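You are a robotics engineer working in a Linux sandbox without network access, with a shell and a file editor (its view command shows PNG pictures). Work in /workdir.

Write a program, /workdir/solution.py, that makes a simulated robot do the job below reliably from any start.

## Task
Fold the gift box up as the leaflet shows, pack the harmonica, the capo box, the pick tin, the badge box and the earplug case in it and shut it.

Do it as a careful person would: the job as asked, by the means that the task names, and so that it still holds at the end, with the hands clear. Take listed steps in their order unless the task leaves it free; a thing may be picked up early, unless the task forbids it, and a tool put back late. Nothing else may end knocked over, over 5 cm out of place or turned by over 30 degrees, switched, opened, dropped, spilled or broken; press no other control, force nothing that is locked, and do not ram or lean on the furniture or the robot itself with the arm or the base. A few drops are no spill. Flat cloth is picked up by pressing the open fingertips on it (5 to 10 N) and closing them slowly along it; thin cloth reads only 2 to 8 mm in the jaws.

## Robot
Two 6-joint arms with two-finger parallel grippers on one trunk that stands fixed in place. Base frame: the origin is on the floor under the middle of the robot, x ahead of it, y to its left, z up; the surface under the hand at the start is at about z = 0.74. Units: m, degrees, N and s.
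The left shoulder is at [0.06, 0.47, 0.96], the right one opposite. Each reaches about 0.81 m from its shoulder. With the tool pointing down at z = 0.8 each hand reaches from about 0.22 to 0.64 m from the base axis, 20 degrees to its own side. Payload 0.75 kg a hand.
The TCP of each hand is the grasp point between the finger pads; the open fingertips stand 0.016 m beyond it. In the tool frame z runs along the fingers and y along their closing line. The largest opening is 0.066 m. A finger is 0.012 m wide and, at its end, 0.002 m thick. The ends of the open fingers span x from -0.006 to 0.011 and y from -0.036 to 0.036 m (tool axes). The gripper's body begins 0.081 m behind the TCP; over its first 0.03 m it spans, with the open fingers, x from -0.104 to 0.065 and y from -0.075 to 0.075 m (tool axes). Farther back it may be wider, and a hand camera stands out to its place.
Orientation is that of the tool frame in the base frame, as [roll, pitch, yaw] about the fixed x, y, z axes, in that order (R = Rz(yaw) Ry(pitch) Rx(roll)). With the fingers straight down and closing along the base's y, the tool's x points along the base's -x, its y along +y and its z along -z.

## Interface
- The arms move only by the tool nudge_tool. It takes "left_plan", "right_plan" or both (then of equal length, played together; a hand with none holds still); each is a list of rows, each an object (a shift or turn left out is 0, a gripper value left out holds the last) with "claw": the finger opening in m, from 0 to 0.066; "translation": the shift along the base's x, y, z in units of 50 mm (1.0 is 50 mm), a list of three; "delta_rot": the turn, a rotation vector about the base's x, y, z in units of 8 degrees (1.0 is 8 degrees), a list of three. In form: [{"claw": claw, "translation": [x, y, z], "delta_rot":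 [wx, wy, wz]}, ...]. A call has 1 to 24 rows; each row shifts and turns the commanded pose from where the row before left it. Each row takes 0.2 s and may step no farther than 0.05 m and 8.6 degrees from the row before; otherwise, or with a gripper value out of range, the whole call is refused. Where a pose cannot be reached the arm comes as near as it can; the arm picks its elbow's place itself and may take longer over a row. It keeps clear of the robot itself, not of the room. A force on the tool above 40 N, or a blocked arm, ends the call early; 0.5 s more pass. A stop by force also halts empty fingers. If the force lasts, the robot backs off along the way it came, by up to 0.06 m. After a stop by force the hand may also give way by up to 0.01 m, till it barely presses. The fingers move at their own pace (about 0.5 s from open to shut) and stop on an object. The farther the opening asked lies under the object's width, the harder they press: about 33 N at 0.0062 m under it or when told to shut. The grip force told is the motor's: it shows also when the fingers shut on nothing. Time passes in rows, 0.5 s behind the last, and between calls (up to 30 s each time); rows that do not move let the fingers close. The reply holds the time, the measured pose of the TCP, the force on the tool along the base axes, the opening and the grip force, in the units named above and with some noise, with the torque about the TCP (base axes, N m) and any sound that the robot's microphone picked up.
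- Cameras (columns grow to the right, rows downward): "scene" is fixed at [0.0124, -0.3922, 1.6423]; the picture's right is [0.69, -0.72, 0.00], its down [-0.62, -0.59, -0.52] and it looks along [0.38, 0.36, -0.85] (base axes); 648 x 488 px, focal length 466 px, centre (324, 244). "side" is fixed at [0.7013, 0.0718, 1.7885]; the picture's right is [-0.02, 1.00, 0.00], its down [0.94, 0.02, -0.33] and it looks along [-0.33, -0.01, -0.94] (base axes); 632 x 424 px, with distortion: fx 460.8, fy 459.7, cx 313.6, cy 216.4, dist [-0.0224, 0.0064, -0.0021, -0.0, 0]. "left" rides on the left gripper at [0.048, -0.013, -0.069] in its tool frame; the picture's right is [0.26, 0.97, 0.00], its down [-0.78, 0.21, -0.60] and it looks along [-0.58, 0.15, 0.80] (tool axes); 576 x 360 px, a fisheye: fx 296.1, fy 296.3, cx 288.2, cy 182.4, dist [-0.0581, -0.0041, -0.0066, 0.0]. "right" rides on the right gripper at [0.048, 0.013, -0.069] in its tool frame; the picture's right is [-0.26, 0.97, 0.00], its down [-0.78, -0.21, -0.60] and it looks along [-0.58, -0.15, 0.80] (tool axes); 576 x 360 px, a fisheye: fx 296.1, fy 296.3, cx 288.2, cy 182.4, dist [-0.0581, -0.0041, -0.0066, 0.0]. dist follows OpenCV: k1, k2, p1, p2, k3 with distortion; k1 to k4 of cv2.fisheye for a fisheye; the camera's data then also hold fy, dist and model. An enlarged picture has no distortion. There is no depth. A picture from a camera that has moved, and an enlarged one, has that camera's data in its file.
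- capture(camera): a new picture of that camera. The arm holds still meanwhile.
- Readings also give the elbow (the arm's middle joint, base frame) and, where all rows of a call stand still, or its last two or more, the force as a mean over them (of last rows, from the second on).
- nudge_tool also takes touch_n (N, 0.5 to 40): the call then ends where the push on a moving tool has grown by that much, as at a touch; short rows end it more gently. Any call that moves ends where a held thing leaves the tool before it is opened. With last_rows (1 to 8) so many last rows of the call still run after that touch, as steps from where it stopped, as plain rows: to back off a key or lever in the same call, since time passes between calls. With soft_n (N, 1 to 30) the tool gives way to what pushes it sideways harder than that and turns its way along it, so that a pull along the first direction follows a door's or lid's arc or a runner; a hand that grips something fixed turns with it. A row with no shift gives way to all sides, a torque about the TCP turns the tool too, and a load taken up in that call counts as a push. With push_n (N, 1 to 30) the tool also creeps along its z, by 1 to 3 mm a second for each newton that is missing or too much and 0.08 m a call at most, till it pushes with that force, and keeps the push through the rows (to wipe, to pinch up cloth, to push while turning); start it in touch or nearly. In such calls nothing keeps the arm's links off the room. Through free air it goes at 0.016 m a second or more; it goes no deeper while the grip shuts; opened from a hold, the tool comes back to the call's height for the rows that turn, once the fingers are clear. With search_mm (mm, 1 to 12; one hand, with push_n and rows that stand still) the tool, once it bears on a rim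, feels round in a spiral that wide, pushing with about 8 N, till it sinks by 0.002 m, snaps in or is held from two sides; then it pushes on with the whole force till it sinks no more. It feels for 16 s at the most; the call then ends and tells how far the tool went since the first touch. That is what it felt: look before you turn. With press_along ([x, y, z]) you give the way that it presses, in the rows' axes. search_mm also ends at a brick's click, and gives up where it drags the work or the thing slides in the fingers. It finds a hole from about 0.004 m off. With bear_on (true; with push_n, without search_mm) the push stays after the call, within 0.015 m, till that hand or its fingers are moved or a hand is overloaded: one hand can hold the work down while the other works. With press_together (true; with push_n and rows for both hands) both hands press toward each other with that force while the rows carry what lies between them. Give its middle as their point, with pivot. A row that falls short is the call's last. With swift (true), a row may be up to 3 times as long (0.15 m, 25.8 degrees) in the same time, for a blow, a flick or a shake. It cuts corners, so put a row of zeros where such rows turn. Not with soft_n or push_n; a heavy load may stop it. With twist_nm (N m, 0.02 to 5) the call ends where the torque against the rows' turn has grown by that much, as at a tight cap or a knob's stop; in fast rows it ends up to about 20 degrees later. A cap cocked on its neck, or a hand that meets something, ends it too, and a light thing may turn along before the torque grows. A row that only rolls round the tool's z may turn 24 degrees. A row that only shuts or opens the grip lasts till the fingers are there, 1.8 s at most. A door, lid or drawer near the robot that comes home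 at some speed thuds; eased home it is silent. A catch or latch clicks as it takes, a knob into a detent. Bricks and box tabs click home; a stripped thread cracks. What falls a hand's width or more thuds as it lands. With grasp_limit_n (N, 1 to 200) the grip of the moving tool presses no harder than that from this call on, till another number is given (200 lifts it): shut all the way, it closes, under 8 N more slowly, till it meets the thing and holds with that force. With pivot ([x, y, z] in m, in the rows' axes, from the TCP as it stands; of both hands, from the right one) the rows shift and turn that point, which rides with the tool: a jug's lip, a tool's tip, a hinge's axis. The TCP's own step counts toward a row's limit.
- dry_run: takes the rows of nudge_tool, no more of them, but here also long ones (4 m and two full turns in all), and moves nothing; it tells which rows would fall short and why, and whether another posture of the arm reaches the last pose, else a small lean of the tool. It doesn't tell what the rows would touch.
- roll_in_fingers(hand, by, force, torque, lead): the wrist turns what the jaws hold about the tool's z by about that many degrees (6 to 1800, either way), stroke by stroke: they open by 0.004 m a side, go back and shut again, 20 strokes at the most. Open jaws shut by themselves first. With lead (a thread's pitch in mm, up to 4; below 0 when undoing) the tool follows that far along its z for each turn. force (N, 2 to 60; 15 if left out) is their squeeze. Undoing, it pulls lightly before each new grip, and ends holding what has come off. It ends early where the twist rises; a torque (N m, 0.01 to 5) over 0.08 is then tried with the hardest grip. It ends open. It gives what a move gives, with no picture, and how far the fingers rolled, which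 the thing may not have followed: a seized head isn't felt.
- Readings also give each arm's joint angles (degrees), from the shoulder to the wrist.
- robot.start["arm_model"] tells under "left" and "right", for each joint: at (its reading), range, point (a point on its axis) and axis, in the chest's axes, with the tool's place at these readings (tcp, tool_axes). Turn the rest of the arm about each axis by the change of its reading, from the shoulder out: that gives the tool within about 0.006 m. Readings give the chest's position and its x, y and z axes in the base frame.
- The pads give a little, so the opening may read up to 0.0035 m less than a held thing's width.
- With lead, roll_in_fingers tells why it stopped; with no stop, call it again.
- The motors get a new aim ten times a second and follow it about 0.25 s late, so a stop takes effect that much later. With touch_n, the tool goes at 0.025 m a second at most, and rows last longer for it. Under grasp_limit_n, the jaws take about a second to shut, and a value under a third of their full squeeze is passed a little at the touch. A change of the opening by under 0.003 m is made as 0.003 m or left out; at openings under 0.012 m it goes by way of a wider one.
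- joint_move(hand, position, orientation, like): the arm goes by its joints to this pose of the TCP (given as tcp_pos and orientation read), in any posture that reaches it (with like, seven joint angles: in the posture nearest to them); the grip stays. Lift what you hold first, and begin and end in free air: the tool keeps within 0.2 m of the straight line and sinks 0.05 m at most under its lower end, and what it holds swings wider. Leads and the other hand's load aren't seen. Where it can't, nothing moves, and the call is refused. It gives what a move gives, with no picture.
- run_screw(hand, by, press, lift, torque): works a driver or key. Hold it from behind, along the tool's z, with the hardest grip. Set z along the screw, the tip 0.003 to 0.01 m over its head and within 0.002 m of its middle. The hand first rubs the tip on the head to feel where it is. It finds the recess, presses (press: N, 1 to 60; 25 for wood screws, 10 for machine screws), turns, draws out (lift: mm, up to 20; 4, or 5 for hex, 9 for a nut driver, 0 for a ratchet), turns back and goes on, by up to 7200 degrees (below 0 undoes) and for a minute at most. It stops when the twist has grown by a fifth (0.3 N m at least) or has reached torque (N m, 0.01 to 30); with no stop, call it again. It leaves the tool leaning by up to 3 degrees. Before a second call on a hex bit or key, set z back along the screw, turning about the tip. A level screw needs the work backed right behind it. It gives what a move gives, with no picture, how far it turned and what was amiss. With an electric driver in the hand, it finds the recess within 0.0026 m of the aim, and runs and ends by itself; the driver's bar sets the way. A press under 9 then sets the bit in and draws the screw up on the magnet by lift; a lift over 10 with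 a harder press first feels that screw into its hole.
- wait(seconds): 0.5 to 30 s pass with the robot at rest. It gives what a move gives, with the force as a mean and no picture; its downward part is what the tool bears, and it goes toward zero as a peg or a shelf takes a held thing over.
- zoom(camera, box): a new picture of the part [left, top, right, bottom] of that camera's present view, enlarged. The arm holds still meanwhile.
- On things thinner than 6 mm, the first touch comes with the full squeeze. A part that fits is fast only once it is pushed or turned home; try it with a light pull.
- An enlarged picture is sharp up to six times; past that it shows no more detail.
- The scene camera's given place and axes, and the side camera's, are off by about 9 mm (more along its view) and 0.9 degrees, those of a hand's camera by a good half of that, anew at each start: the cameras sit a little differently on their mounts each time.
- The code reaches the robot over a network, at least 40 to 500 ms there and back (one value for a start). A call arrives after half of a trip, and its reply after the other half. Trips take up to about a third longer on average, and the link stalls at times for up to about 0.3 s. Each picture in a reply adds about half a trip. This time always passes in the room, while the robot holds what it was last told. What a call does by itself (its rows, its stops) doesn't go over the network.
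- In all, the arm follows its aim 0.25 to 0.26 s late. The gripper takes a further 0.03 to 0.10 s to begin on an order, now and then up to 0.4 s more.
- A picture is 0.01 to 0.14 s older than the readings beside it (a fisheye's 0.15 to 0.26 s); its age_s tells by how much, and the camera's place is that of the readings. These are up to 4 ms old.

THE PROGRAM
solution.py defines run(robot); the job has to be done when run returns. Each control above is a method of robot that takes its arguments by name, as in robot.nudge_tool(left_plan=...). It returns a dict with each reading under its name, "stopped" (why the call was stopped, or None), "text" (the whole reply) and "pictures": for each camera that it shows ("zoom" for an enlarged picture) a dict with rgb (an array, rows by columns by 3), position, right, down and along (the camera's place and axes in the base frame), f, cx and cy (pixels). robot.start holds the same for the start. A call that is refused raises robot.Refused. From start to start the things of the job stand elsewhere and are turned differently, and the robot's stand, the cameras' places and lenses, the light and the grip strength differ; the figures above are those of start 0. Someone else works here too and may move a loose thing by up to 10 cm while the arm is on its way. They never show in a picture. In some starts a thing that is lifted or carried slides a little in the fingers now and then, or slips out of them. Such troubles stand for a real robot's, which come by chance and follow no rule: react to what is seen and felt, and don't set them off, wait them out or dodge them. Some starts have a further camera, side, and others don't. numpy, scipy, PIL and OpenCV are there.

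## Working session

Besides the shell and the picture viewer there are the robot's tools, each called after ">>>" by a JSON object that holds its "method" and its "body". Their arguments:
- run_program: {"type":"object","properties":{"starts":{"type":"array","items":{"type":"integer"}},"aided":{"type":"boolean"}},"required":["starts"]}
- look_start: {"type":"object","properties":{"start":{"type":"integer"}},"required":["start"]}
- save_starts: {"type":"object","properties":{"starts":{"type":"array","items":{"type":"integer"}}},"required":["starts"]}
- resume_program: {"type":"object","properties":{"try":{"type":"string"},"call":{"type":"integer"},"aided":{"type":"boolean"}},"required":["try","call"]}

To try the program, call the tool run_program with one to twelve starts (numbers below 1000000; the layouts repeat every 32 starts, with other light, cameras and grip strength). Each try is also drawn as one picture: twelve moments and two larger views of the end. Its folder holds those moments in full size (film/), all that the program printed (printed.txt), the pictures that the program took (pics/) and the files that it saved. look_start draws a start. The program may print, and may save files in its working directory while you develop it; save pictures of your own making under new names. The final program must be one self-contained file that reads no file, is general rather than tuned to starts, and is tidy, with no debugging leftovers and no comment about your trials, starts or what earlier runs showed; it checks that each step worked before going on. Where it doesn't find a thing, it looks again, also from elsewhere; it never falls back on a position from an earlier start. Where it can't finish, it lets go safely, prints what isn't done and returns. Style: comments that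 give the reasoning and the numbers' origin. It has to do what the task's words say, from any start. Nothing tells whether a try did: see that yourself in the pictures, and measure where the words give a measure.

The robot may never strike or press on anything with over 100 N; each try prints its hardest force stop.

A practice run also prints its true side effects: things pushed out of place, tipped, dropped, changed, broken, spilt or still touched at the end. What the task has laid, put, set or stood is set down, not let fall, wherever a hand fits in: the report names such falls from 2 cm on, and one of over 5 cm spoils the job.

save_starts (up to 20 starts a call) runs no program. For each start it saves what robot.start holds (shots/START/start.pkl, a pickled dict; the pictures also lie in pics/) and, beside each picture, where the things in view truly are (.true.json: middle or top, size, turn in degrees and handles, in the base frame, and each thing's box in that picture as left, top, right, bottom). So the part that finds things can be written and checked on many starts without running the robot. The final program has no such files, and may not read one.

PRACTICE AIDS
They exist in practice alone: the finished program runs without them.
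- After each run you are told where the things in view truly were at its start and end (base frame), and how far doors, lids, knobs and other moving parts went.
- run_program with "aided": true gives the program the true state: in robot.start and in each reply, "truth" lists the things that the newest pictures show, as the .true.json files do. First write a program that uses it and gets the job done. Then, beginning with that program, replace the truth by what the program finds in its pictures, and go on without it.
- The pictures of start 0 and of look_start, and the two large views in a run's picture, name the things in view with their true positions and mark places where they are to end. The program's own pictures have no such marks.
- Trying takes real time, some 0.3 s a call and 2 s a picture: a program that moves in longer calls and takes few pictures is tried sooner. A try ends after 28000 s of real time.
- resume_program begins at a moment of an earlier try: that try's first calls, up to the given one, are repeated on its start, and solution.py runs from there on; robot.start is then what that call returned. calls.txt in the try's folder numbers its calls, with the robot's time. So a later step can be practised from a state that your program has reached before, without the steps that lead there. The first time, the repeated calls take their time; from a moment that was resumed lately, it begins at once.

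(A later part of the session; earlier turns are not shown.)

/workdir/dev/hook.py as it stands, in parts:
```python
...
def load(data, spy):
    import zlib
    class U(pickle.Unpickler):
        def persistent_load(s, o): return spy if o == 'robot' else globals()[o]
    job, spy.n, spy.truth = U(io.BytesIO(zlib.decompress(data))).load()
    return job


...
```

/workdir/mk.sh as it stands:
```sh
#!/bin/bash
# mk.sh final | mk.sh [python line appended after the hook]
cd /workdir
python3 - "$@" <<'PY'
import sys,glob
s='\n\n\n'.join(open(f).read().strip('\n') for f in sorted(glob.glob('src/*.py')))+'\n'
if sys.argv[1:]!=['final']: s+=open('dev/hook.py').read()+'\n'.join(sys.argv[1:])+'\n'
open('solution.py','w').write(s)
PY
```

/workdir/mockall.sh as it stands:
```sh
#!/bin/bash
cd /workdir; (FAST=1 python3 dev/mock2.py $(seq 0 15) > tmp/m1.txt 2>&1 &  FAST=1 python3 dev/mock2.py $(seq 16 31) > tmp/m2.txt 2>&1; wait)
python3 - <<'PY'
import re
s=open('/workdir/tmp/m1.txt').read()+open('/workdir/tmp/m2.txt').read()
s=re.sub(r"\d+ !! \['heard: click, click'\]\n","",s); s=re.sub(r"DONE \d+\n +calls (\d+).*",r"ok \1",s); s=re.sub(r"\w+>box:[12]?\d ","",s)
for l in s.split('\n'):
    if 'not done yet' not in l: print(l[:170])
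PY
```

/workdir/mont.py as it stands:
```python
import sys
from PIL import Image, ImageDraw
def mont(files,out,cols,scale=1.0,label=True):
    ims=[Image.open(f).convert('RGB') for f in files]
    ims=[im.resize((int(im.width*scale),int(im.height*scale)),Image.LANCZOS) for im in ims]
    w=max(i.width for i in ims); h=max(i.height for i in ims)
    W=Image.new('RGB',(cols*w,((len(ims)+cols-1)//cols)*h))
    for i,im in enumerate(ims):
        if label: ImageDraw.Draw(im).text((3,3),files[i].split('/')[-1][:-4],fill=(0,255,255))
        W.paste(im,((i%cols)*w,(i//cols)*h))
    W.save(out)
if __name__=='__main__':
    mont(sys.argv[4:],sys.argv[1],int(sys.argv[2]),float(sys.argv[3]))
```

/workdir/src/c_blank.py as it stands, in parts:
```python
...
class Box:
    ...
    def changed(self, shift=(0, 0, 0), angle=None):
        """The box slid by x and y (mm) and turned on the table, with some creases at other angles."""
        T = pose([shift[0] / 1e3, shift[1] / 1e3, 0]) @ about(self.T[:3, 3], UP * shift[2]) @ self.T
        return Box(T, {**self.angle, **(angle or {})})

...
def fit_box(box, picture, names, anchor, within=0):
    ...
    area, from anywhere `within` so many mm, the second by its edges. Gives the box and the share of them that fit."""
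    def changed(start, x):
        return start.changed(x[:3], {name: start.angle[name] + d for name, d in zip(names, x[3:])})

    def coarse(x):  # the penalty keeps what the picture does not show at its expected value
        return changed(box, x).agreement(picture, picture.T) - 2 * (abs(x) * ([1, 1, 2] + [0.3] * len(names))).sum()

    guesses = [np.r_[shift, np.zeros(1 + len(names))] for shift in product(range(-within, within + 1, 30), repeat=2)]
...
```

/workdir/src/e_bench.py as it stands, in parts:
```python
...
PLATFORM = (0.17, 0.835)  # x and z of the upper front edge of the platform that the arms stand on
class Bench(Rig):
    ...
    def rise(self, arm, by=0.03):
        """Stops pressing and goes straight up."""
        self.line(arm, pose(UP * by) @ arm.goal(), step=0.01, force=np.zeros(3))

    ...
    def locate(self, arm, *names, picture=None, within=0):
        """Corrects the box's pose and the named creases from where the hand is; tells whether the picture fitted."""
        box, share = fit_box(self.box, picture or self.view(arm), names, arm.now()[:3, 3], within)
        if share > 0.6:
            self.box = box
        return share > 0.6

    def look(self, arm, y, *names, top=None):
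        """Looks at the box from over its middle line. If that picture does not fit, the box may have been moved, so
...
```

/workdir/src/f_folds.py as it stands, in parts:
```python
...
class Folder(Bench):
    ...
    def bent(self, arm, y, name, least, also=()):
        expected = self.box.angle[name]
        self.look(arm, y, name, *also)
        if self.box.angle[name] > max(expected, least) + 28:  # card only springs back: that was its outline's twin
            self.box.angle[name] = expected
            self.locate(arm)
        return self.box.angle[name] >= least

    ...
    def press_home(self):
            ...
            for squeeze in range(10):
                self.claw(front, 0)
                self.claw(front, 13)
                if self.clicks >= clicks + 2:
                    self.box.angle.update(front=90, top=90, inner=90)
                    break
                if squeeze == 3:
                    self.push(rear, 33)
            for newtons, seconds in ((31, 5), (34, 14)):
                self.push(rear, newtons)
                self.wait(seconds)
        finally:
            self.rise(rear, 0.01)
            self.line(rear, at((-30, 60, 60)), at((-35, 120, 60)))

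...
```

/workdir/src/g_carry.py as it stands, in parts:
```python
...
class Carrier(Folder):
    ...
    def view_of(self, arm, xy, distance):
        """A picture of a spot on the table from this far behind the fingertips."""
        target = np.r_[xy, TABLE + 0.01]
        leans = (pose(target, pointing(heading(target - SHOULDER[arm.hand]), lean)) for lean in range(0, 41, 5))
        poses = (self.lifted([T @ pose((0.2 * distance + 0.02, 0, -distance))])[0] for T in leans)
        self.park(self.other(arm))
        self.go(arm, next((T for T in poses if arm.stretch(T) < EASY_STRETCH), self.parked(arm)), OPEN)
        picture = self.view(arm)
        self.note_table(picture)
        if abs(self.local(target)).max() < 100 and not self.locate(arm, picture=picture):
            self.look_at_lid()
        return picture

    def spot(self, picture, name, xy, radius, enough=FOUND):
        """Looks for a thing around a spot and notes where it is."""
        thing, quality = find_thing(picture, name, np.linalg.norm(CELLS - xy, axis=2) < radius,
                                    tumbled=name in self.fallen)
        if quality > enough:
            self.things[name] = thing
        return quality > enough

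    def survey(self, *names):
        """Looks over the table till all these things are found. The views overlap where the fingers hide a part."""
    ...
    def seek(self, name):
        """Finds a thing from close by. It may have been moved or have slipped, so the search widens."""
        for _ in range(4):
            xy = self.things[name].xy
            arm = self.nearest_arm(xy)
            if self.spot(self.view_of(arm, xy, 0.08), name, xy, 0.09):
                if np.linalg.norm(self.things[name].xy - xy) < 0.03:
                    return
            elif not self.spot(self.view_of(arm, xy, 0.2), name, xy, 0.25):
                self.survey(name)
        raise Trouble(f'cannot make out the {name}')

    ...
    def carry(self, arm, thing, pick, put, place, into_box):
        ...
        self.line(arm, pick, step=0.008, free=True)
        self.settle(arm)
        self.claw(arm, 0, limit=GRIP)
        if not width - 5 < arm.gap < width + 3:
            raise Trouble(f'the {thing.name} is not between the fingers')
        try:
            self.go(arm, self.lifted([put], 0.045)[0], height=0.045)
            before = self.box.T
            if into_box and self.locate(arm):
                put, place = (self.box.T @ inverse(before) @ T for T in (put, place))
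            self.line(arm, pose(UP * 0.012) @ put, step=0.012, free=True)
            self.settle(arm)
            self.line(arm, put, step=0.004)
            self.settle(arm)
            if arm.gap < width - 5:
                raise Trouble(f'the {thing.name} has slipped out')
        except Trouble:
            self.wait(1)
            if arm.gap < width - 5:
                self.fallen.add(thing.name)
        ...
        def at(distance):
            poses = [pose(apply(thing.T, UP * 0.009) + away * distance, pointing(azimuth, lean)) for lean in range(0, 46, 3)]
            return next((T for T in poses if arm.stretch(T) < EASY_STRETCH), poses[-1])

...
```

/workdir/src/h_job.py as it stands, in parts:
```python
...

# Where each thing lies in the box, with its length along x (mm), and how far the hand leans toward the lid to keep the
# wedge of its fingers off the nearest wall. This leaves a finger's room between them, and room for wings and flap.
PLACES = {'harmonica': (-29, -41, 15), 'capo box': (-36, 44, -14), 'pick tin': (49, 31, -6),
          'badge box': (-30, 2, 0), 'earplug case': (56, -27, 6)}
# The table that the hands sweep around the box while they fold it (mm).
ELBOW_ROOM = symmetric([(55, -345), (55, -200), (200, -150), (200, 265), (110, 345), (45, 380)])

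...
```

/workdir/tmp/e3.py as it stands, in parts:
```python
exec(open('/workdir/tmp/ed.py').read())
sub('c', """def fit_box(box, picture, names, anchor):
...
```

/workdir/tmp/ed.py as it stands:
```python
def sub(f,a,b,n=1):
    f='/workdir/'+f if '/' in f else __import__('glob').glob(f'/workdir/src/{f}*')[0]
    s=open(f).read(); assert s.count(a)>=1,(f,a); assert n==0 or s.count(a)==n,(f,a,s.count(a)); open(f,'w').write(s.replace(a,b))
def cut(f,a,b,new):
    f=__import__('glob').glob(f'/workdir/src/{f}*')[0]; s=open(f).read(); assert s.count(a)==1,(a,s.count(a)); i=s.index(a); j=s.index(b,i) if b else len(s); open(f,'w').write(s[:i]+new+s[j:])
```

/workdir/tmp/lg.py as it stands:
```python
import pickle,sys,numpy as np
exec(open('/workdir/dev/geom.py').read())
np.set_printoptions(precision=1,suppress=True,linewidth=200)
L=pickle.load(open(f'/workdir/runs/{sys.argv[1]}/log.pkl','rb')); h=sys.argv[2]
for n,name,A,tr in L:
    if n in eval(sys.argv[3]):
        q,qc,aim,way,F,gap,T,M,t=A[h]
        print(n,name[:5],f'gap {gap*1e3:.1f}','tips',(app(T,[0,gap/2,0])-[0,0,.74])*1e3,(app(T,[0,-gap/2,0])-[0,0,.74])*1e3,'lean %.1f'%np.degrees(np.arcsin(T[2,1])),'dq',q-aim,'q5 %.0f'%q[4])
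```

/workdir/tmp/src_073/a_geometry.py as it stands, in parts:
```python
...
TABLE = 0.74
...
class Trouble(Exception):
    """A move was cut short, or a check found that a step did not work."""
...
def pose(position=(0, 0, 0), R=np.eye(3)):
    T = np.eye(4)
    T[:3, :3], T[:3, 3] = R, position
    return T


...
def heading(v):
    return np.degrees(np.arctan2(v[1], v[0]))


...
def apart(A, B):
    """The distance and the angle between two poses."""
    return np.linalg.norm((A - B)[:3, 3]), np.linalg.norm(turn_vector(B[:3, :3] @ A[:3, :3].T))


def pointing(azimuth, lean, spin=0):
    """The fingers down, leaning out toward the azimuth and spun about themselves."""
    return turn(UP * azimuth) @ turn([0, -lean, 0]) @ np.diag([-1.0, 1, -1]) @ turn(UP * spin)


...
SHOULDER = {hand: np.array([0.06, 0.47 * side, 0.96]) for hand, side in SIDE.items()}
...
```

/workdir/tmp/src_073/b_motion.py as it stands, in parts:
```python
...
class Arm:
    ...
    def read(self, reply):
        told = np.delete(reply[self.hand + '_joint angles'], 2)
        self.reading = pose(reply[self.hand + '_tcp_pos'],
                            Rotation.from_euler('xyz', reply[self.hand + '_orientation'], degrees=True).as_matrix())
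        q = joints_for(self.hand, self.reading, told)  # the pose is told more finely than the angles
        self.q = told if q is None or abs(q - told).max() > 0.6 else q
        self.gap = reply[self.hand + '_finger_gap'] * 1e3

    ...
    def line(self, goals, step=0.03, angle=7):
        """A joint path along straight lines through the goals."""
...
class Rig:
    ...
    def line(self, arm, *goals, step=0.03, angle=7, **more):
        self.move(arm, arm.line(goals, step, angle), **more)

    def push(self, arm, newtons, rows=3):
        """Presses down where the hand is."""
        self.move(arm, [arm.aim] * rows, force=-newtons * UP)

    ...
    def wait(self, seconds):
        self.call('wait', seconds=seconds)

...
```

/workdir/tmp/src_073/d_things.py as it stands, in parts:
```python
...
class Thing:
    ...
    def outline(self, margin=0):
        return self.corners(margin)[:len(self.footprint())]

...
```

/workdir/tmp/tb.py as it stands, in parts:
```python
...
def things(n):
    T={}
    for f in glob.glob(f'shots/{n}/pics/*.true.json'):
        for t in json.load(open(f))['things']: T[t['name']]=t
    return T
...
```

```bash
cd /workdir && python3 lg.py 74:75 943 1020 | grep -v "/wait" | cut -c1-200
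```

```text
/workdir/runs/074_start75 1 1142
943 seek/view_of far back ear:93 back:42 top:91 flap:73 near front ear:90 near side:90 near wing:89 near back ear:86 <gift 375 -18 741 0 0> fit 0.90 moved [-0.5  4.3] off [3.3 2.9] -0.9  | capo box 0.
944 view_of/park l[-120 412 241] e[-5 -1 -1] g66 far wing:94 inner:89 front:90 
945 go/claw r[-100 -387 245] e[3 -0 3] g66  
946 view_of/go r[-145 -329 90] e[1 -0 -2] g66 far front ear:90 
948 seek/view_of   | pick tin 0.92 [ 255.  -318.7] off [ 0.  -0.7] 1
949 go/claw r[-145 -330 89] e[0 -1 -2] g62  
950 carry/go r[-122 -310 33] e[-3 -4 -0] g62  <pick 214 -398 749 52 0> 
951 carry/settle r[-118 -305 32] e[1 1 -2] g62  <pick 210 -406 749 52 0> 
952 carry/settle r[-119 -305 34] e[-0 0 0] g62  
953 bring/carry r[-117 -306 9] e[2 -0 0] g62  
954 carry/settle r[-117 -305 8] e[2 0 -1] g62  
955 carry/settle r[-120 -306 8] e[-1 -0 -0] g62  
956 carry/claw r[-122 -307 8] e[-3 -2 -0] g0  
957 back_off/push r[-122 -308 8] e[-3 -2 -0] g0  
958 back_off/draw_back r[-114 -299 28] e[1 0 0] g0  
959 back_off/draw_back r[-110 -293 51] e[0 -1 -0] g0  
960 back_off/rise r[-111 -292 91] e[-1 1 -0] g0  
961 go/claw r[-110 -291 93] e[0 2 2] g66  
962 view_of/go r[-145 -327 92] e[1 1 0] g66  
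964 seek/view_of   | pick tin 0.00 
965 view_of/go r[-166 -343 213] e[-0 0 1] g66  
967 seek/view_of   | pick tin 0.00 
968 view_of/go r[15 -378 230] e[-1 1 -2] g66  
970 survey/view_of   | pick tin 0.30 [ 540.  -560.2] off [ 330.  -154.2] 56
971 view_of/park r[-104 -387 242] e[-1 -1 1] g66  
972 view_of/go l[1 411 232] e[-2 1 -0] g66  
974 survey/view_of   | pick tin 0.00 
975 view_of/park l[-117 413 240] e[-3 -0 -1] g66  
976 view_of/go r[-151 -310 230] e[0 0 -1] g66  
978 survey/view_of   | pick tin 0.00 
979 view_of/park r[-102 -386 240] e[-0 1 -1] g66  
980 view_of/go l[-162 334 228] e[-1 -1 -4] g66  
982 survey/view_of   | pick tin 0.00 
983 view_of/park l[-117 412 240] e[-2 -1 -2] g66  
984 view_of/go r[144 -355 232] e[-0 1 0] g66  
986 survey/view_of   | pick tin 0.29 
987 view_of/park r[-102 -386 242] e[0 1 1] g66  
988 view_of/go l[130 393 235] e[-3 2 4] g66  
990 survey/view_of   | pick tin 0.26 
991 view_of/park l[-116 413 241] e[-1 -0 -1] g66  
992 view_of/go r[-165 -422 231] e[-1 1 -0] g66  
994 survey/view_of   | pick tin 0.89 [ 210.5 -409.2] off [ 0.5 -3.2] -1
995 view_of/go r[-194 -411 120] e[1 -0 -2] g66  
997 seek/view_of   | pick tin 0.45 [ 212.5 -408. ] off [ 2.5 -2. ] 1
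998 view_of/go r[-217 -419 211] e[0 1 -1] g66  
1000 seek/view_of   | pick tin 0.58 [ 211.5 -409.2] off [ 1.5 -3.2] 0
1001 view_of/go r[-194 -409 120] e[0 2 -2] g66  
1003 seek/view_of   | pick tin 0.44 [ 214.  -405.7] off [4.  0.3] 0
1004 view_of/go r[-216 -420 211] e[-0 0 -0] g66  
1006 seek/view_of   | pick tin 0.59 [ 211.5 -408.5] off [ 1.5 -2.5] 0
1007 view_of/go r[-193 -408 120] e[1 2 -1] g66  
1009 seek/view_of   | pick tin 0.45 [ 213.3 -408. ] off [ 3.3 -2. ] 5
1010 view_of/go r[-216 -419 212] e[0 0 0] g66  
1012 seek/view_of   | pick tin 0.58 [ 214.5 -409.2] off [ 4.5 -3.2] 8
1013 back_off/push r[-216 -419 212] e[0 0 1] g66  
1014 back_off/claw r[-216 -419 213] e[0 0 1] g66  
1015 back_off/draw_back r[-217 -419 231] e[-1 0 -1] g66  
1016 back_off/draw_back r[-217 -420 257] e[-1 -0 1] g66  
1017 back_off/rise r[-216 -419 295] e[0 1 -2] g66  
1018 view_of/go r[-189 -410 121] e[2 0 -0] g66  
1020 seek/view_of   | pick tin 0.55 [ 211.8 -408. ] off [ 1.8 -2. ] 0
```

```bash
cd /workdir && python3 lg.py 74:78 790 831 | grep -v "/wait" | cut -c1-200;  python3 lg.py 74:64 386 404 | cut -c1-200
```

```text
/workdir/runs/074_start78 1 904
790 carry/settle l[151 413 6] e[2 -1 -2] g56 near wing:90 back:42 flap:76 far wing:97 far back ear:92 top:90 <gift 374 -4 741 1 0> 
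791 carry/settle l[148 412 10] e[-1 -1 2] g56  
792 carry/claw l[148 412 12] e[-1 -1 4] g33  
793 carry/go l[26 123 166] e[54 123 98] g33 near back ear:86 near side:89 far side:90 <badg 395 117 905 66 10> 
794 carry/go l[-28 -2 71] e[2 -3 3] g33 near front ear:90 inner:89 front:90 far front ear:90 <badg 344 -7 810 1 5> 
796 bring/carry  fit 1.00 moved [-19.5   1.9] off [-22.8  -4.5] -0.6 
797 bring/carry l[-29 3 24] e[1 2 -1] g33  <badg 323 0 763 1 6> 
798 carry/settle l[-31 1 24] e[-1 -0 -1] g33  <badg 321 -3 763 1 6> 
799 bring/carry l[-30 -0 15] e[-0 -1 3] g33  <badg 322 -4 755 1 6> 
800 carry/settle l[-30 -0 15] e[0 -2 3] g33   left hand out of reach, approached as far as the arm can: row 1 (row 1: the arm would meet the robot's body; short by 0.008 m and 1.0 degrees)
802 carry/go l[106 286 186] e[-58 -127 179] g33  <badg 456 284 924 157 10> 
803 carry/go l[164 410 12] e[-0 -3 4] g33  <badg 511 411 749 -138 0> 
804 back_off/push l[165 410 11] e[1 -3 4] g33  
805 back_off/claw l[167 412 7] e[3 -1 -0] g55  
806 back_off/draw_back l[172 418 25] e[3 1 -2] g55  
807 back_off/draw_back l[175 423 51] e[-1 -0 1] g55  <work 875 520 760 -86 0> 
808 back_off/rise l[175 423 90] e[-1 0 0] g55  
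809 go/claw l[175 424 92] e[-1 1 2] g66  
810 view_of/go l[129 419 91] e[-0 1 0] g66  
812 seek/view_of   | badge box 0.89 [516.3 403.3] off [ 5.3 -7.7] -1
813 go/claw l[128 418 91] e[-1 0 0] g56  
814 carry/go l[166 412 30] e[-2 1 -3] g56  
815 carry/settle l[168 410 31] e[-0 -1 -1] g56  
816 carry/settle l[166 411 33] e[-2 -0 0] g56  
817 bring/carry l[166 411 8] e[-1 0 -0] g56  <work 875 520 800 -95 0> 
818 carry/claw l[167 411 7] e[-1 1 -1] g33  
819 carry/go l[-28 1 73] e[2 -0 3] g33  <badg 327 -3 817 -179 6> 
821 bring/carry  fit 0.90 moved [19.6  0.5] off [-3.2 -4. ] -0.4 
822 bring/carry l[-30 3 25] e[-0 2 1] g33  <badg 345 0 769 -179 6> 
823 carry/settle l[-29 2 25] e[1 1 -0] g33  
824 bring/carry l[-29 -1 13] e[1 -2 1] g33  <badg 346 -4 757 -179 5> 
825 carry/settle l[-29 1 12] e[1 -0 -1] g33  
826 carry/claw l[-29 1 12] e[0 0 0] g41  <harm 349 -49 753 2 0> <capo 339 42 753 0 0> <badg 346 -2 752 -178 0>  stopped in row 1 (left hand): the force on the tool passed i
827 bring/carry l[-30 2 71] e[0 0 1] g41  
828 view_of/park l[-103 408 242] e[-7 -2 1] g41  
829 view_of/go r[-46 -25 89] e[3 3 -1] g66  
831 seek/view_of  fit 0.96 moved [ 4.1 -3. ] off [ 0.9 -6. ] -0.5  | badge box 0.63 [345.   -8.2] off [-1.  -6.2] -1
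/workdir/runs/074_start64 1 895
386 roll_front_wall/roll r[3 -74 23] e[3 -1 7] g9 near side:88 near front ear:90 inner:122 top:57 front:90 far back ear:-40 far side:88 far front ear:90 <gift 380 -54 741 -1 0> 
387 roll_front_wall/press_home r[4 -74 22] e[1 -1 10] g8 top:59 
388 press_home/rise l[6 56 81] e[1 -0 -1] g0 inner:120 
389 roll_front_wall/press_home l[-100 51 102] e[-0 -0 -2] g0 near back ear:-36 
390 roll_front_wall/press_home l[-75 -49 94] e[-0 -0 5] g0  
391 roll_front_wall/press_home l[-65 -70 69] e[-0 -1 2] g0  <gift 380 -51 742 0 0> 
392 press_home/settle l[-65 -69 66] e[-0 0 -1] g0  
393 roll_front_wall/press_home l[-63 -67 60] e[2 2 1] g0  
394 press_home/push l[-62 -66 58] e[3 3 -1] g0 inner:116 top:64 
395 press_home/claw r[5 -71 21] e[2 2 9] g9 inner:113 top:67 
396 press_home/claw r[5 -71 18] e[2 2 6] g13 inner:109 top:69 
397 press_home/claw r[5 -71 17] e[2 2 5] g8 top:71 
398 press_home/claw r[4 -72 16] e[2 1 4] g13 inner:100 top:80  heard: click, click
399 press_home/push l[-66 -54 34] e[-0 14 -25] g0  <gift 380 -52 750 0 5> 
400 press_home/wait  
401 press_home/push l[-66 -54 34] e[-0 15 -25] g0  
402 press_home/wait  
403 press_home/rise l[-61 -67 66] e[4 2 -3] g0  <gift 376 -51 742 -1 0> 
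404 roll_front_wall/press_home l[-100 52 117] e[0 1 -2] g0  
```

```bash
cd /workdir && cat > tmp/fe.py <<'EOF'
import pickle,glob,re,collections,sys
for d in sorted(glob.glob('/workdir/runs/07[1-9]_start*')):
    try: L=pickle.load(open(d+'/log.pkl','rb'))
    except Exception: continue
    out=[]
    for e in L:
        f=e.get('fit','')
        if not f.startswith('fit'): continue
        f=f.split('|')[0]
        for m in re.finditer(r'([a-z][a-z ]+):(-?\d+)\((-?\d+)\)',f):
            if abs(int(m.group(2))-int(m.group(3)))>14: out.append(f"{e['n']}:{e['stack'][-3].split(':')[0][:8]} {m.group(0)}")
    if out: print(d[-11:],out)
EOF
python3 tmp/fe.py | cut -c1-330
```

```text
/071_start3 ['375:stands near back ear:-19(-36)']
071_start30 ['437:locate near back ear:-39(-24)']
071_start38 ['290:raised inner:21(3)', '312:raised inner:32(5)', '328:raised inner:37(6)', '418:stands far back ear:-9(-28)', '431:bent inner:37(6)', '443:bent inner:37(6)', '450:look inner:37(6)', '467:look inner:32(4)', '512:locate near back ear:-48(-32)', '945:opening back:88(42)']
071_start40 ['319:stands near back ear:-10(-37)', '438:locate near back ear:-51(-35)']
071_start41 ['926:opening back:88(42)']
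071_start42 ['321:stands near back ear:-19(-36)', '909:opening back:89(41)']
071_start44 ['930:opening back:88(42)']
071_start45 ['438:locate near back ear:-48(-32)', '660:stands flap:119(77)', '880:opening back:89(42)']
073_start37 ['310:stands near back ear:-20(-36)', '904:opening back:88(42)']
073_start46 ['278:stands near side:70(95)', '278:stands near front ear:-15(-37)', '278:stands near back ear:-16(-38)', '306:stands near back ear:-14(-45)', '680:stands flap:124(76)', '897:locate lid:28(-1)', '931:opening back:37(10)', '931:opening lid:150(-0)', '941:locate back:31(10)', '941:locate lid:119(-0)', '956:locate back
073_start49 ['891:opening back:88(42)']
073_start51 ['981:opening back:87(42)']
073_start53 ['563:raised near wing:0(60)']
073_start54 ['317:stands near back ear:-22(-37)', '893:opening back:89(42)']
073_start55 ['872:opening back:88(41)']
073_start58 ['931:opening back:88(42)']
074_start57 ['306:stands near back ear:-16(-38)', '423:locate near back ear:-53(-37)', '653:stands flap:105(79)']
074_start59 ['670:stands flap:114(76)', '890:opening back:88(41)']
074_start61 ['336:stands near back ear:-23(-39)', '922:opening back:88(42)']
074_start64 ['884:opening back:89(41)']
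074_start66 ['946:opening back:88(42)']
074_start70 ['337:stands far back ear:-9(-29)', '421:locate near back ear:-49(-33)']
074_start75 ['362:stands far back ear:-8(-30)', '411:look inner:-32(28)', '427:look inner:-29(28)', '443:look inner:-32(28)', '1131:opening back:88(41)']
074_start78 ['299:stands near back ear:-22(-40)', '893:opening back:88(41)', '903:locate back:88(41)']
074_start81 ['867:opening back:88(42)']
```

```bash
cd /workdir && cat > tmp/ph.py <<'EOF'
import pickle,glob,sys,numpy as np
np.set_printoptions(precision=1,suppress=True)
for d in sorted(glob.glob('/workdir/runs/07[1-9]_start*')):
    try: L=pickle.load(open(d+'/log.pkl','rb'))
    except Exception: continue
    E=[e for e in L if any(s.startswith('press_home') for s in e['stack']) and 'arms' in e]
    if not E: continue
    fr='right' if E[0]['box'][0][1,1]>0 else 'left'; re_='left' if fr=='right' else 'right'
    P=[e for e in E if e['arms'][re_]['force'].any()]
    if not P: continue
    c=[e for e in P if any('click' in t for t in e['text'])]
    S=[e for e in L if any(s.startswith('press_seam') for s in e['stack']) and 'arms' in e and e['arms'][fr]['force'].any()]
    f=lambda e:f"{e['arms'][re_]['at'][1]-e['arms'][fr]['at'][1]:.1f}/{e['arms'][re_]['at'][2]:.0f}"
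    print(d[-11:],'rear-front y / z: first',f(P[0]),'click',f(c[0]) if c else None,'end',f(P[-1]),'front y',round(P[-1]['arms'][fr]['at'][1],1),'F',np.array(P[-1]['F'][re_]),'| seam',[(round(-e['arms'][fr]['force'][2]),round(np.linalg.norm(e['F'][fr]))) for e in S[1::2]])
EOF
python3 tmp/ph.py
```

```text
/071_start3 rear-front y / z: first 129.5/4 click 3.4/59 end 6.0/57 front y -72.6 F [ 2.4 -8.4 24.7] | seam [(12, 16)]
071_start30 rear-front y / z: first 128.5/4 click 5.6/57 end 5.5/56 front y -70.5 F [ 2.6  2.8 24.4] | seam [(12, 14)]
071_start36 rear-front y / z: first 125.9/4 click 5.5/56 end 8.4/56 front y -71.8 F [-0.6  6.2 25.5] | seam [(12, 17)]
071_start38 rear-front y / z: first 132.9/4 click 3.8/57 end 5.4/57 front y -68.9 F [ 4.4 -7.7 24.6] | seam [(12, 14)]
071_start39 rear-front y / z: first 126.8/4 click 6.2/58 end 7.0/56 front y -72.8 F [ 2.3 -4.4 26.2] | seam [(12, 15)]
071_start40 rear-front y / z: first 1.8/61 click 4.1/59 end 6.1/57 front y -68.0 F [  4.7 -12.7  24.8] | seam [(12, 14)]
071_start41 rear-front y / z: first 127.9/4 click 6.5/57 end 9.4/55 front y -72.1 F [  2.6 -14.3  27.4] | seam [(12, 16)]
071_start42 rear-front y / z: first 127.1/3 click 5.7/56 end 6.0/55 front y -71.7 F [ 3.1 -4.2 24.3] | seam [(12, 15)]
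071_start44 rear-front y / z: first 127.0/3 click 3.4/59 end 4.8/58 front y -70.9 F [ 0.2 -0.5 23.4] | seam [(12, 14)]
071_start45 rear-front y / z: first 128.2/4 click 6.0/55 end 8.1/54 front y -72.2 F [ 1.6 -5.4 22.7] | seam [(12, 15)]
073_start37 rear-front y / z: first 129.8/4 click 4.7/59 end 5.6/58 front y -69.5 F [-0.3  0.8 24.9] | seam [(12, 19)]
073_start46 rear-front y / z: first 130.6/4 click 5.7/56 end 8.3/55 front y -73.2 F [ 2.6 -5.1 25.4] | seam [(12, 4)]
073_start47 rear-front y / z: first 127.8/4 click 3.0/59 end 4.8/58 front y -70.1 F [-0.8  1.2 25.5] | seam [(12, 19)]
073_start49 rear-front y / z: first 128.9/5 click 4.6/59 end 5.6/58 front y -71.4 F [ 1.8 -5.2 26.8] | seam [(12, 15)]
073_start50 rear-front y / z: first 126.4/4 click 5.8/58 end 7.8/57 front y -72.1 F [ 1.2  0.2 25.7] | seam [(12, 18)]
073_start51 rear-front y / z: first 125.1/4 click 4.5/58 end 6.5/56 front y -71.2 F [ 1.  -1.8 25.5] | seam [(12, 26), (20, 30), (26, 34)]
073_start53 rear-front y / z: first 129.5/4 click 3.0/59 end 4.0/57 front y -71.8 F [ 1.  -4.6 28. ] | seam [(12, 15)]
073_start54 rear-front y / z: first 129.0/3 click 3.0/58 end 4.8/57 front y -72.6 F [ 2.5 -1.9 26.3] | seam [(12, 17)]
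073_start55 rear-front y / z: first 127.4/3 click 5.9/57 end 7.3/55 front y -71.5 F [ 2.2 -2.  24. ] | seam [(12, 15)]
073_start56 rear-front y / z: first 129.9/4 click 4.9/58 end 6.4/56 front y -71.3 F [ 0.   0.6 27.5] | seam [(12, 16)]
073_start58 rear-front y / z: first 128.5/4 click 5.8/58 end 7.9/56 front y -72.0 F [  6.1 -13.9  25.4] | seam [(12, 17)]
074_start57 rear-front y / z: first 128.1/4 click 7.9/55 end 10.3/53 front y -72.6 F [ 3.9 -6.5 24.3] | seam [(12, 12)]
074_start59 rear-front y / z: first 130.4/4 click 5.7/58 end 7.2/56 front y -72.1 F [ 2.6 -1.8 25.9] | seam [(12, 18)]
074_start60 rear-front y / z: first 125.1/4 click 5.7/56 end 7.2/55 front y -70.9 F [ 2.4 -6.6 26.4] | seam [(12, 14)]
074_start61 rear-front y / z: first 128.9/4 click 6.5/56 end 7.5/55 front y -72.2 F [ 1.1 -1.5 24.8] | seam [(12, 17)]
074_start63 rear-front y / z: first 130.0/4 click 3.3/59 end 5.4/57 front y -71.4 F [ 2.5 -1.6 25.1] | seam [(12, 14)]
074_start64 rear-front y / z: first 128.1/5 click 7.7/56 end 17.8/34 front y -71.0 F [ 2.1 -1.2 19.2] | seam [(12, 18)]
074_start66 rear-front y / z: first 127.4/4 click 5.0/57 end 6.3/56 front y -71.3 F [ 1.4 -5.7 25.4] | seam [(12, 12)]
074_start70 rear-front y / z: first 131.0/4 click 3.0/59 end 5.0/57 front y -71.1 F [ 1.3 -6.  25.7] | seam [(12, 28), (20, 34), (26, 36)]
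074_start75 rear-front y / z: first 129.8/3 click 6.6/58 end 10.6/55 front y -74.2 F [-0.9  0.5 26.1] | seam [(12, 15)]
074_start78 rear-front y / z: first 127.9/3 click 9.3/55 end 11.9/54 front y -73.5 F [ 3.7 -4.9 25.6] | seam [(12, 17)]
074_start81 rear-front y / z: first 127.2/5 click 1.7/60 end 4.3/58 front y -72.0 F [ 3.  -7.2 27.5] | seam [(12, 18)]
074_start83 rear-front y / z: first 127.1/4 click 3.5/58 end 6.6/56 front y -71.5 F [ 1.9 -3.7 27.3] | seam [(12, 27), (20, 32), (26, 36)]
```

```bash
cd /workdir && ls runs/074_start75/pics | sed -n '1,3p;60,80p'; cat lg.py | head -40; ls dev
```

```text
000_left.json
000_left.png
000_right.json
1044_left.png
1048_right.json
1048_right.png
1052_left.json
1052_left.png
1056_right.json
1056_right.png
1060_left.json
1060_left.png
1064_right.json
1064_right.png
1067_right.json
1067_right.png
1070_right.json
1070_right.png
1073_right.json
1073_right.png
1076_right.json
1076_right.png
1079_right.json
1079_right.png
"""lg.py RUN [a b] : with no range, the fits and odd replies; with a range, every call"""
import sys,glob,pickle,numpy as np
np.set_printoptions(precision=0,suppress=True,linewidth=200)
d=glob.glob("/workdir/runs/%03d_start%s"%(int(sys.argv[1].split(":")[0]),(sys.argv[1].split(":")+["*"])[1]))[0]; L=pickle.load(open(d+'/log.pkl','rb')); print(d,L[0]['n'],L[-1]['n'])
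args=[a for a in sys.argv[2:] if a.isdigit()]; fits='f' in sys.argv[2:] or not args
a,b=map(int,args) if args else (0,9999); said={}; hands=[]; last=None; pos={}
I=lambda v:' '.join(f'{x:.0f}' for x in v)
for r in L:
    hands=r.get('hands') or hands; T={t['name']:t for t in r['truth'] or []}; st=[s.split(':')[0] for s in r['stack']]
    if not a<=r['n']<=b: continue
    st=[s for s in st if s not in('line','action','view','capture','look','bent','locate','<genexpr>','<setcomp>')]
    if fits:
        if 'fit' in r or r['text']: print(r['n'],'/'.join(st[:2][::-1]),r.get('fit','').replace('. ',' ').replace('  ',' '),*r['text'])
        continue
    ch={k:v for k,v in r.get('angles',{}).items() if abs(v-said.get(k,0))>1.9}; said.update(ch); mv=''
    for k,t in T.items():
        if 'centre' in t and 'now' not in t and 'yaw' in t:
            p=np.r_[np.array(t['centre'])*1e3,t['yaw'],t.get('tilt',0)]
            if k not in pos or abs(p-pos[k]).max()>2.5:
                if k in pos or k=='gift box': mv+=f' <{k[:4]} {I(p)}>'
                pos[k]=p
    print(r['n'],'/'.join(st[:2][::-1]),*[f"{h[0]}[{I(r['arms'][h]['at'])}] e[{I(r['arms'][h]['err'])}] g{r['arms'][h]['gap']:.0f}" for h in hands if 'arms' in r and r['name']=='nudge_tool'],' '.join(f'{k}:{v:.0f}' for k,v in ch.items())+mv,r.get('fit',''),*r['text'])
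armgap.py
base.py
calib.py
creases.py
e1.py
e10.py
e11.py
e12.py
e13.py
e14.py
e15.py
e16.py
e17.py
e18.py
e19.py
e2.py
e20.py
e21.py
e22.py
e23.py
e24.py
e25.py
e3.py
e4.py
e5.py
e6.py
e7.py
e8.py
e9.py
final.py
fits.py
fold.py
forces.py
geom.py
hook.py
inner.py
jolts.py
kin.py
mock.py
mock2.py
motion.py
seat.py
shape.py
slides.py
vision.py
```

```bash
cd /workdir && cat > tmp/cf.py <<'EOF'
import pickle,glob,re
for d in sorted(glob.glob('/workdir/runs/07[34]_start*')):
    L=pickle.load(open(d+'/log.pkl','rb')); out=[]
    for e in L:
        f=e.get('fit','')
        if f.startswith('fit') and e['stack'][3].startswith('carry'):
            m=re.match(r'fit ([\d.]+) moved \[\s*(\S+)\s+(\S+)\s*\]',f); out.append(f"{m.group(1)}[{float(m.group(2)):.0f},{float(m.group(3)):.0f}]")
    print(d[-11:],*out)
EOF
python3 tmp/cf.py; python3 mont.py tmp/m.png 3 0.9 runs/074_start78/pics/796_left.png runs/074_start75/pics/997_right.png runs/074_start75/pics/1000_right.png runs/074_start75/pics/905_right.png runs/074_start83/pics/848_right.png runs/074_start83/pics/930_right.png
```

```text
073_start37 0.00[0,0] 0.00[0,0] 0.98[-0,-0] 1.00[1,-2] 0.98[0,0]
073_start43
073_start46 0.00[0,0] 0.89[1,0] 0.92[-2,-1] 0.00[0,0] 0.00[0,0]
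073_start47 0.00[0,0] 1.00[0,2] 0.86[-4,-2] 1.00[2,0] 1.00[-0,0]
073_start49 0.00[0,0] 0.94[2,0] 0.90[-2,2] 0.98[2,-3] 0.90[-2,0]
073_start50 0.00[0,0] 0.91[1,1] 0.82[-4,-3] 1.00[0,0] 1.00[-2,3]
073_start51 0.00[0,0] 0.93[2,-0] 0.77[-4,-2] 1.00[1,-2] 0.90[-1,0]
073_start53 0.00[0,0] 0.95[1,0] 0.95[-5,-2] 0.88[6,-1] 0.88[-2,2]
073_start54 0.93[-3,0] 0.93[2,1] 0.78[-4,-1] 1.00[-0,0] 0.93[-2,2]
073_start55 1.00[-2,1] 0.98[1,-1] 0.87[-2,-4] 1.00[-0,3] 0.91[-2,2]
073_start56 0.94[-0,1] 1.00[2,1] 0.90[-2,0] 0.95[3,0] 1.00[-3,3]
073_start58 0.97[-2,1] 1.00[-0,3] 0.98[-1,-1] 0.97[-0,-0] 1.00[-1,2]
074_start57 0.00[0,0] 0.98[3,0] 0.97[-4,-2] 0.98[0,2] 1.00[-1,-1]
074_start59 1.00[-2,2] 0.00[0,0] 0.94[-1,-6] 0.98[-0,3] 0.98[-3,2]
074_start60 1.00[0,1] 0.98[0,1] 0.75[-4,-3] 0.85[3,1] 0.98[-2,2]
074_start61 1.00[-1,2] 0.94[1,0] 0.95[-1,-1] 1.00[-2,2] 0.96[-2,2]
074_start63 0.91[-0,-1] 0.87[1,1] 0.82[-3,1] 0.91[-1,-2] 1.00[-1,1]
074_start64 0.00[0,0] 0.93[-0,2] 0.94[-1,-1] 1.00[1,-0] 0.96[-0,2]
074_start66 0.00[0,0] 0.00[0,0] 0.95[-2,-1] 0.98[0,2] 0.98[-2,0]
074_start70 0.97[1,-0] 0.96[3,0] 0.75[-4,-5] 1.00[2,-2] 1.00[-1,1]
074_start75 0.00[0,0] 0.91[3,2] 1.00[-3,-4] 1.00[1,5] 1.00[-4,5]
074_start78 1.00[-1,2] 0.89[2,1] 0.91[-1,-1] 1.00[-20,2] 0.90[20,0] 1.00[-3,1]
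074_start81 1.00[1,2] 0.90[1,1] 0.87[-2,1] 1.00[-1,-3] 0.93[-1,-1]
074_start83 1.00[-2,1] 0.96[1,0] 0.80[-2,-3] 0.93[-1,-2] 1.00[-1,-0]Traceback (most recent call last):
  File "/workdir/mont.py", line 13, in <module>
    mont(sys.argv[4:],sys.argv[1],int(sys.argv[2]),float(sys.argv[3]))
    ~~~~^^^^^^^^^^^^^^^^^^^^^^^^^^^^^^^^^^^^^^^^^^^^^^^^^^^^^^^^^^^^^^
  File "/workdir/mont.py", line 4, in mont
    ims=[Image.open(f).convert('RGB') for f in files]
         ~~~~~~~~~~^^^
    fp = builtins.open(filename, "rb")
FileNotFoundError: [Errno 2] No such file or directory: 'runs/074_start78/pics/796_left.png'
```

View /workdir/tmp/m.png

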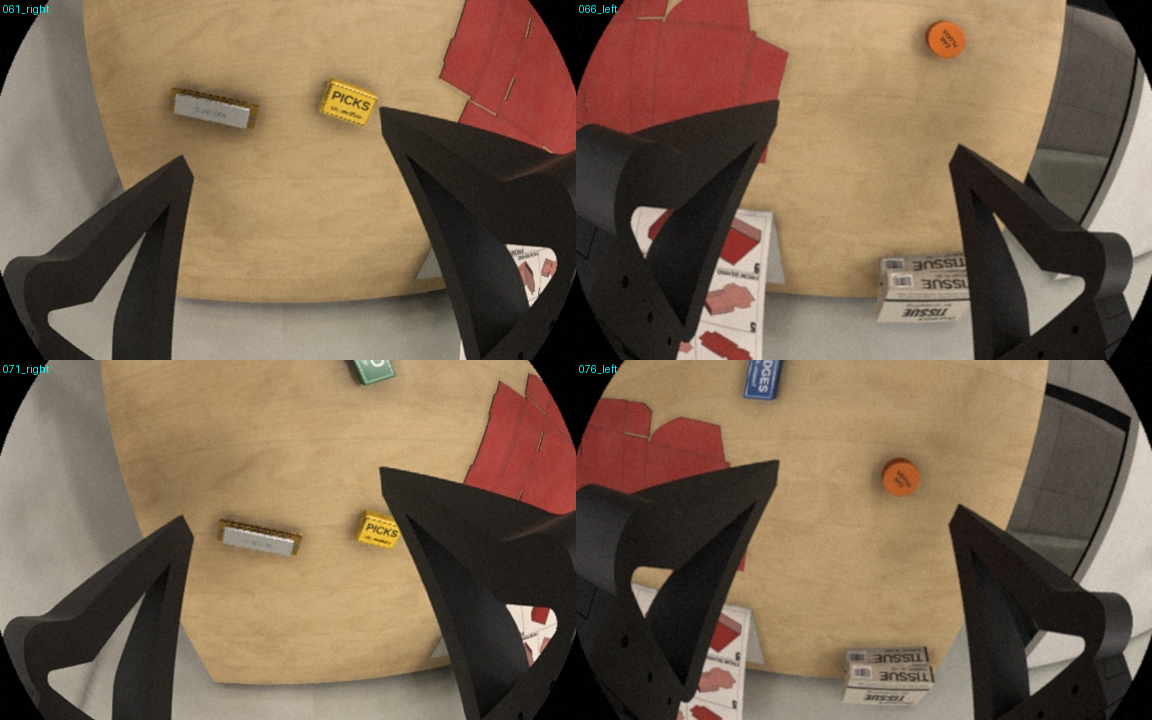

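```bash
cd /workdir && ls runs/074_start78/pics/*.png | sed 's/.*\///' | sort -n | tail -22 | tr '\n' ' '; echo; ls runs/074_start75/pics/*.png | sed 's/.*\///' | sort -n | tail -48 | tr '\n' ' '; echo;  ls runs/074_start83/pics/*.png | sed 's/.*\///' | sort -n | tail -12 | tr '\n' ' '; grep -n capture runs/074_start75/calls.txt | sed -n '58,66p'; python3 lg.py 74:75 990 1004 | cut -c1-100
```

```text
740_left.png 769_right.png 772_right.png 783_right.png 793_right.png 796_right.png 806_right.png 819_left.png 824_right.png 834_right.png 846_right.png 850_left.png 862_left.png 879_left.png 888_left.png 898_right.png 903_left.png 912_left.png 922_right.png 925_right.png 961_right.png 972_right.png 
763_left.png 778_left.png 782_left.png 796_left.png 800_left.png 816_left.png 820_left.png 855_left.png 872_left.png 887_left.png 902_left.png 912_left.png 931_left.png 960_right.png 963_right.png 974_right.png 986_right.png 989_right.png 999_right.png 1012_left.png 1017_right.png 1034_right.png 1037_right.png 1040_right.png 1044_left.png 1048_right.png 1052_left.png 1056_right.png 1060_left.png 1064_right.png 1067_right.png 1070_right.png 1073_right.png 1076_right.png 1079_right.png 1082_right.png 1090_right.png 1100_right.png 1112_right.png 1116_left.png 1126_left.png 1138_right.png 1143_left.png 1153_left.png 1164_right.png 1167_right.png 1203_right.png 1213_right.png 
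868_left.png 880_left.png 893_right.png 898_left.png 906_left.png 916_right.png 919_right.png 956_right.png 966_right.png 976_right.png 989_right.png 1000_right.png 657:657 1319.1 s capture
661:661 1323.7 s capture
696:696 1399.3 s capture
700:700 1405.5 s capture
714:714 1432.1 s capture
718:718 1438.5 s capture
732:732 1465.4 s capture
736:736 1471.7 s capture
751:751 1499.1 s capture
/workdir/runs/074_start75 1 1142
990 survey/view_of far wing:94 top:91 front:90 flap:73 near front ear:90 near wing:89 <gift 375 -18 
991 view_of/park l[-116 413 241] e[-1 -0 -1] g66 back:42 inner:89 
992 view_of/go r[-165 -422 231] e[-1 1 -0] g66 near back ear:86 
993 view_of/wait  
994 survey/view_of   | pick tin 0.89 [ 210.5 -409.2] off [ 0.5 -3.2] -1
995 view_of/go r[-194 -411 120] e[1 -0 -2] g66  
996 view_of/wait  
997 seek/view_of   | pick tin 0.45 [ 212.5 -408. ] off [ 2.5 -2. ] 1
998 view_of/go r[-217 -419 211] e[0 1 -1] g66  
999 view_of/wait  
1000 seek/view_of   | pick tin 0.58 [ 211.5 -409.2] off [ 1.5 -3.2] 0
1001 view_of/go r[-194 -409 120] e[0 2 -2] g66  
1002 view_of/wait  
1003 seek/view_of   | pick tin 0.44 [ 214.  -405.7] off [4.  0.3] 0
1004 view_of/go r[-216 -420 211] e[-0 0 -0] g66  
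```

```bash
cd /workdir && python3 mont.py tmp/m.png 3 0.9 runs/074_start78/pics/862_left.png runs/074_start75/pics/1067_right.png runs/074_start75/pics/1070_right.png runs/074_start75/pics/974_right.png runs/074_start83/pics/916_right.png runs/074_start83/pics/1000_right.png
```

```text
(no output)
```

View /workdir/tmp/m.png

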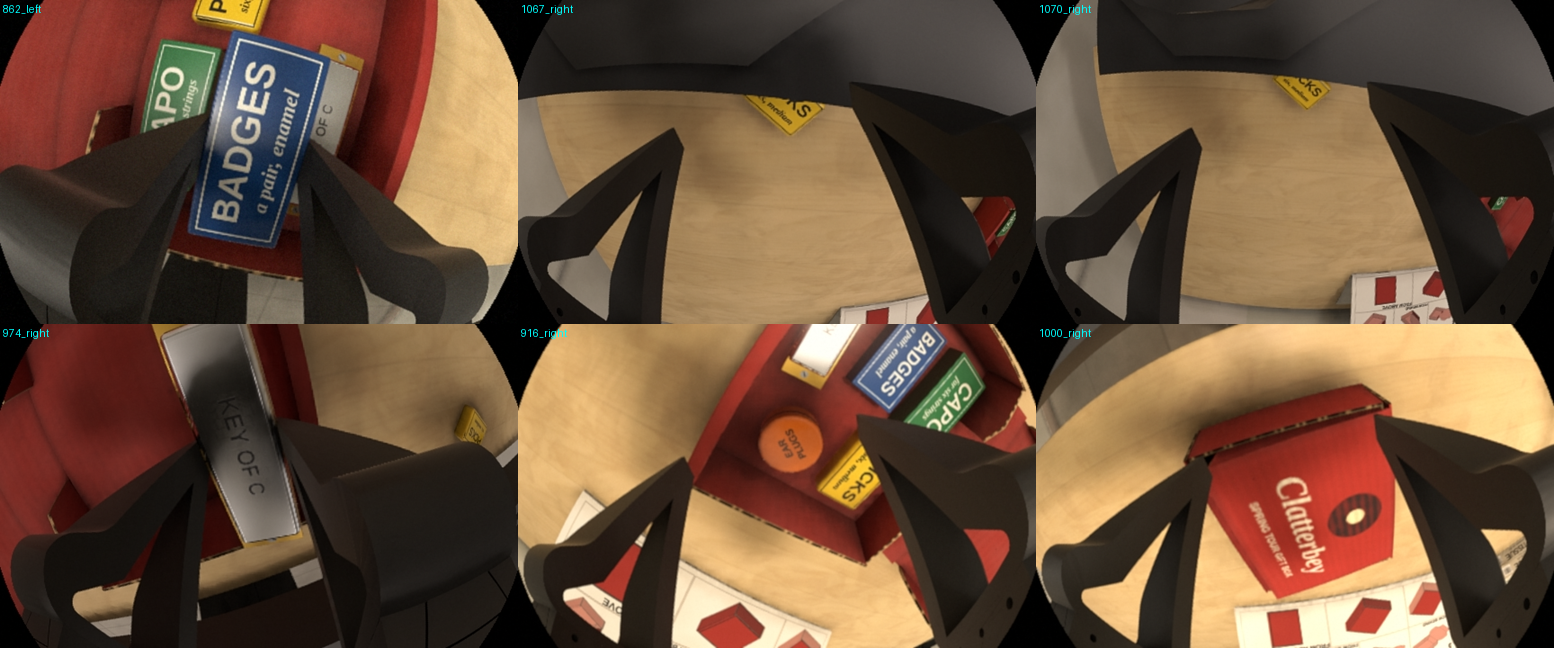

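```bash
cd /workdir && cat > tmp/e4.py <<'EOF'
exec(open('/workdir/tmp/ed.py').read())
sub('f', """        expected = self.box.angle[name]
        self.look(arm, y, name, *also)
        if self.box.angle[name] > max(expected, least) + 28:  # card only springs back: that was its outline's twin
            self.box.angle[name] = expected
            self.locate(arm)
""", """        self.look(arm, y, name, *also)
""")
sub('c', """    def changed(start, x):
        return start.changed(x[:3], {name: start.angle[name] + d for name, d in zip(names, x[3:])})
""", """    def changed(start, x):
        # Two angles of a panel can give the same outline. At rest only the ears are ever bent back, and no crease
        # stays far past square.
        return start.changed(x[:3], {name: np.clip(start.angle[name] + d, -70 if 'ear' in name.split() else -2, 102)
                                     for name, d in zip(names, x[3:])})
""")
sub('f', """            for newtons, seconds in ((31, 5), (34, 14)):
""", """            self.rise(rear, 0.005)  # the sinking roll has carried the finger toward its inner edge
            self.line(rear, at((0, -5, 5)), at((0, -5, -1)), step=0.004)
            for newtons, seconds in ((31, 5), (34, 14)):
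""")
sub('f', """                self.push(rear, newtons)
                self.wait(seconds)""", """                self.push(rear, newtons, rows=8)
                self.wait(seconds)""")
cut('g', "        target = np.r_[xy, TABLE + 0.01]\n", "        poses = (self.lifted", """        target = np.r_[xy, TABLE + 0.01]
        leans = (pose(target, pointing(heading(target - SHOULDER[arm.hand]), lean))
                 for lean in range(-25 if xy[0] < PLATFORM[0] + 0.09 else 0, 41, 5))  # to see past the platform
""")
cut('g', "            if self.spot(self.view_of(arm, xy, 0.08), name, xy, 0.09):", "        raise Trouble(f'cannot make out", """            if not any(self.spot(self.view_of(arm, xy, distance), name, xy, radius)
                       for distance, radius in ((0.08, 0.09), (0.2, 0.25))):
                self.survey(name)
            elif np.linalg.norm(self.things[name].xy - xy) < 0.03:
                return
""")
sub('g', """            if into_box and self.locate(arm):
                put, place""", """            if into_box and self.locate(arm):
                if apart(before, self.box.T)[0] > 0.01:  # more than the arms differ by: the thing hid too many edges
                    self.box.T = before
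                put, place""")
cut('h', "# Where each thing lies in the box", "# The table that the hands sweep", """# Where each thing lies in the box, with its length along x (mm), and how far the hand leans toward the lid to keep the
# wedge of its fingers off the nearest wall. This leaves a finger's room between them, and room for wings and flap.
# The long things go in from the back to the front, so that opening fingers nudge them away from the flap's way.
PLACES = {'harmonica': (-29, 50, -14), 'capo box': (-36, 8, 0), 'pick tin': (49, -26, 6),
          'badge box': (-30, -38, 15), 'earplug case': (56, 33, -6)}
""")
EOF
python3 tmp/e4.py; grep -n "enough" src/*; sed -i 's/def spot(self, picture, name, xy, radius, enough=FOUND)/def spot(self, picture, name, xy, radius)/; s/quality > enough/quality > FOUND/' src/g_carry.py; ./mk.sh; (time ./mockall.sh) 2>&1 | tail -45
```

```text
src/f_folds.py:146:        """Grips an ear low down and swings it round its crease, far enough for it to stay across the front."""
src/g_carry.py:4:GRIP = 12  # N: ample for 100 g, and light enough for a carton
src/g_carry.py:33:    def spot(self, picture, name, xy, radius, enough=FOUND):
src/g_carry.py:37:        if quality > enough:
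src/g_carry.py:39:        return quality > enough
0 harm:10 pick:12 capo>box:inf capo:inf PULL capo>box:31 ok 691
1 capo:10 pick:15 badg:6 ok 700
2 capo:18 pick:6 harm>box:inf harm:inf PULL ok 692
3 harm:16 capo:3 badg:inf PULL badg:13 pick>box:46 ok 706
4 capo:13 badg:8 ok 686
5 pick:9 badg:9 ok 686
6 pick:15 ok 672
7 harm:5 capo:9 earp:4 ok 698
8 pick:9 badg:10 harm>box:44 ok 686
9 harm:4 capo:8 badg:8 ok 699
10 capo:15 pick:5 ok 684
11 harm:3 ok 674
12 harm:5 capo:5 badg:14 earp:10 pick>box:38 ok 712
13 harm:18 capo:6 pick:3 badg>box:40 ok 699
14 capo:13 pick:2 ok 684
15 harm:5 earp:5 ok 684
16 capo:6 pick:12 earp:7 harm>box:131 harm:164 PULL ok 708
17 pick:11 badg:4 ok 686
18 capo:6 pick:6 badg:10 earp:4 ok 712
19 harm:6 pick:13 badg:10 ok 700
20 badg:14 earp:5 ok 685
     find_all/calib/park {'left r': -594}
21 capo:5 pick:8 ok 686
22 capo:6 earp:17 ok 685
23 harm:8 badg:8 ok 687
24 pick:5 badg:3 ok 684
25 harm:2 pick:8 earp:3 ok 700
26 badg:4 capo>box:inf capo:inf PULL capo>box:38 ok 677
27 capo:12 badg:3 ok 686
28 badg:11 ok 668
29 harm:6 capo:10 pick:5 ok 697
30 pick:7 badg:4 ok 686
31 pick:14 harm>box:43 ok 669


real	3m59.326s
user	7m24.802s
sys	0m7.605s
```

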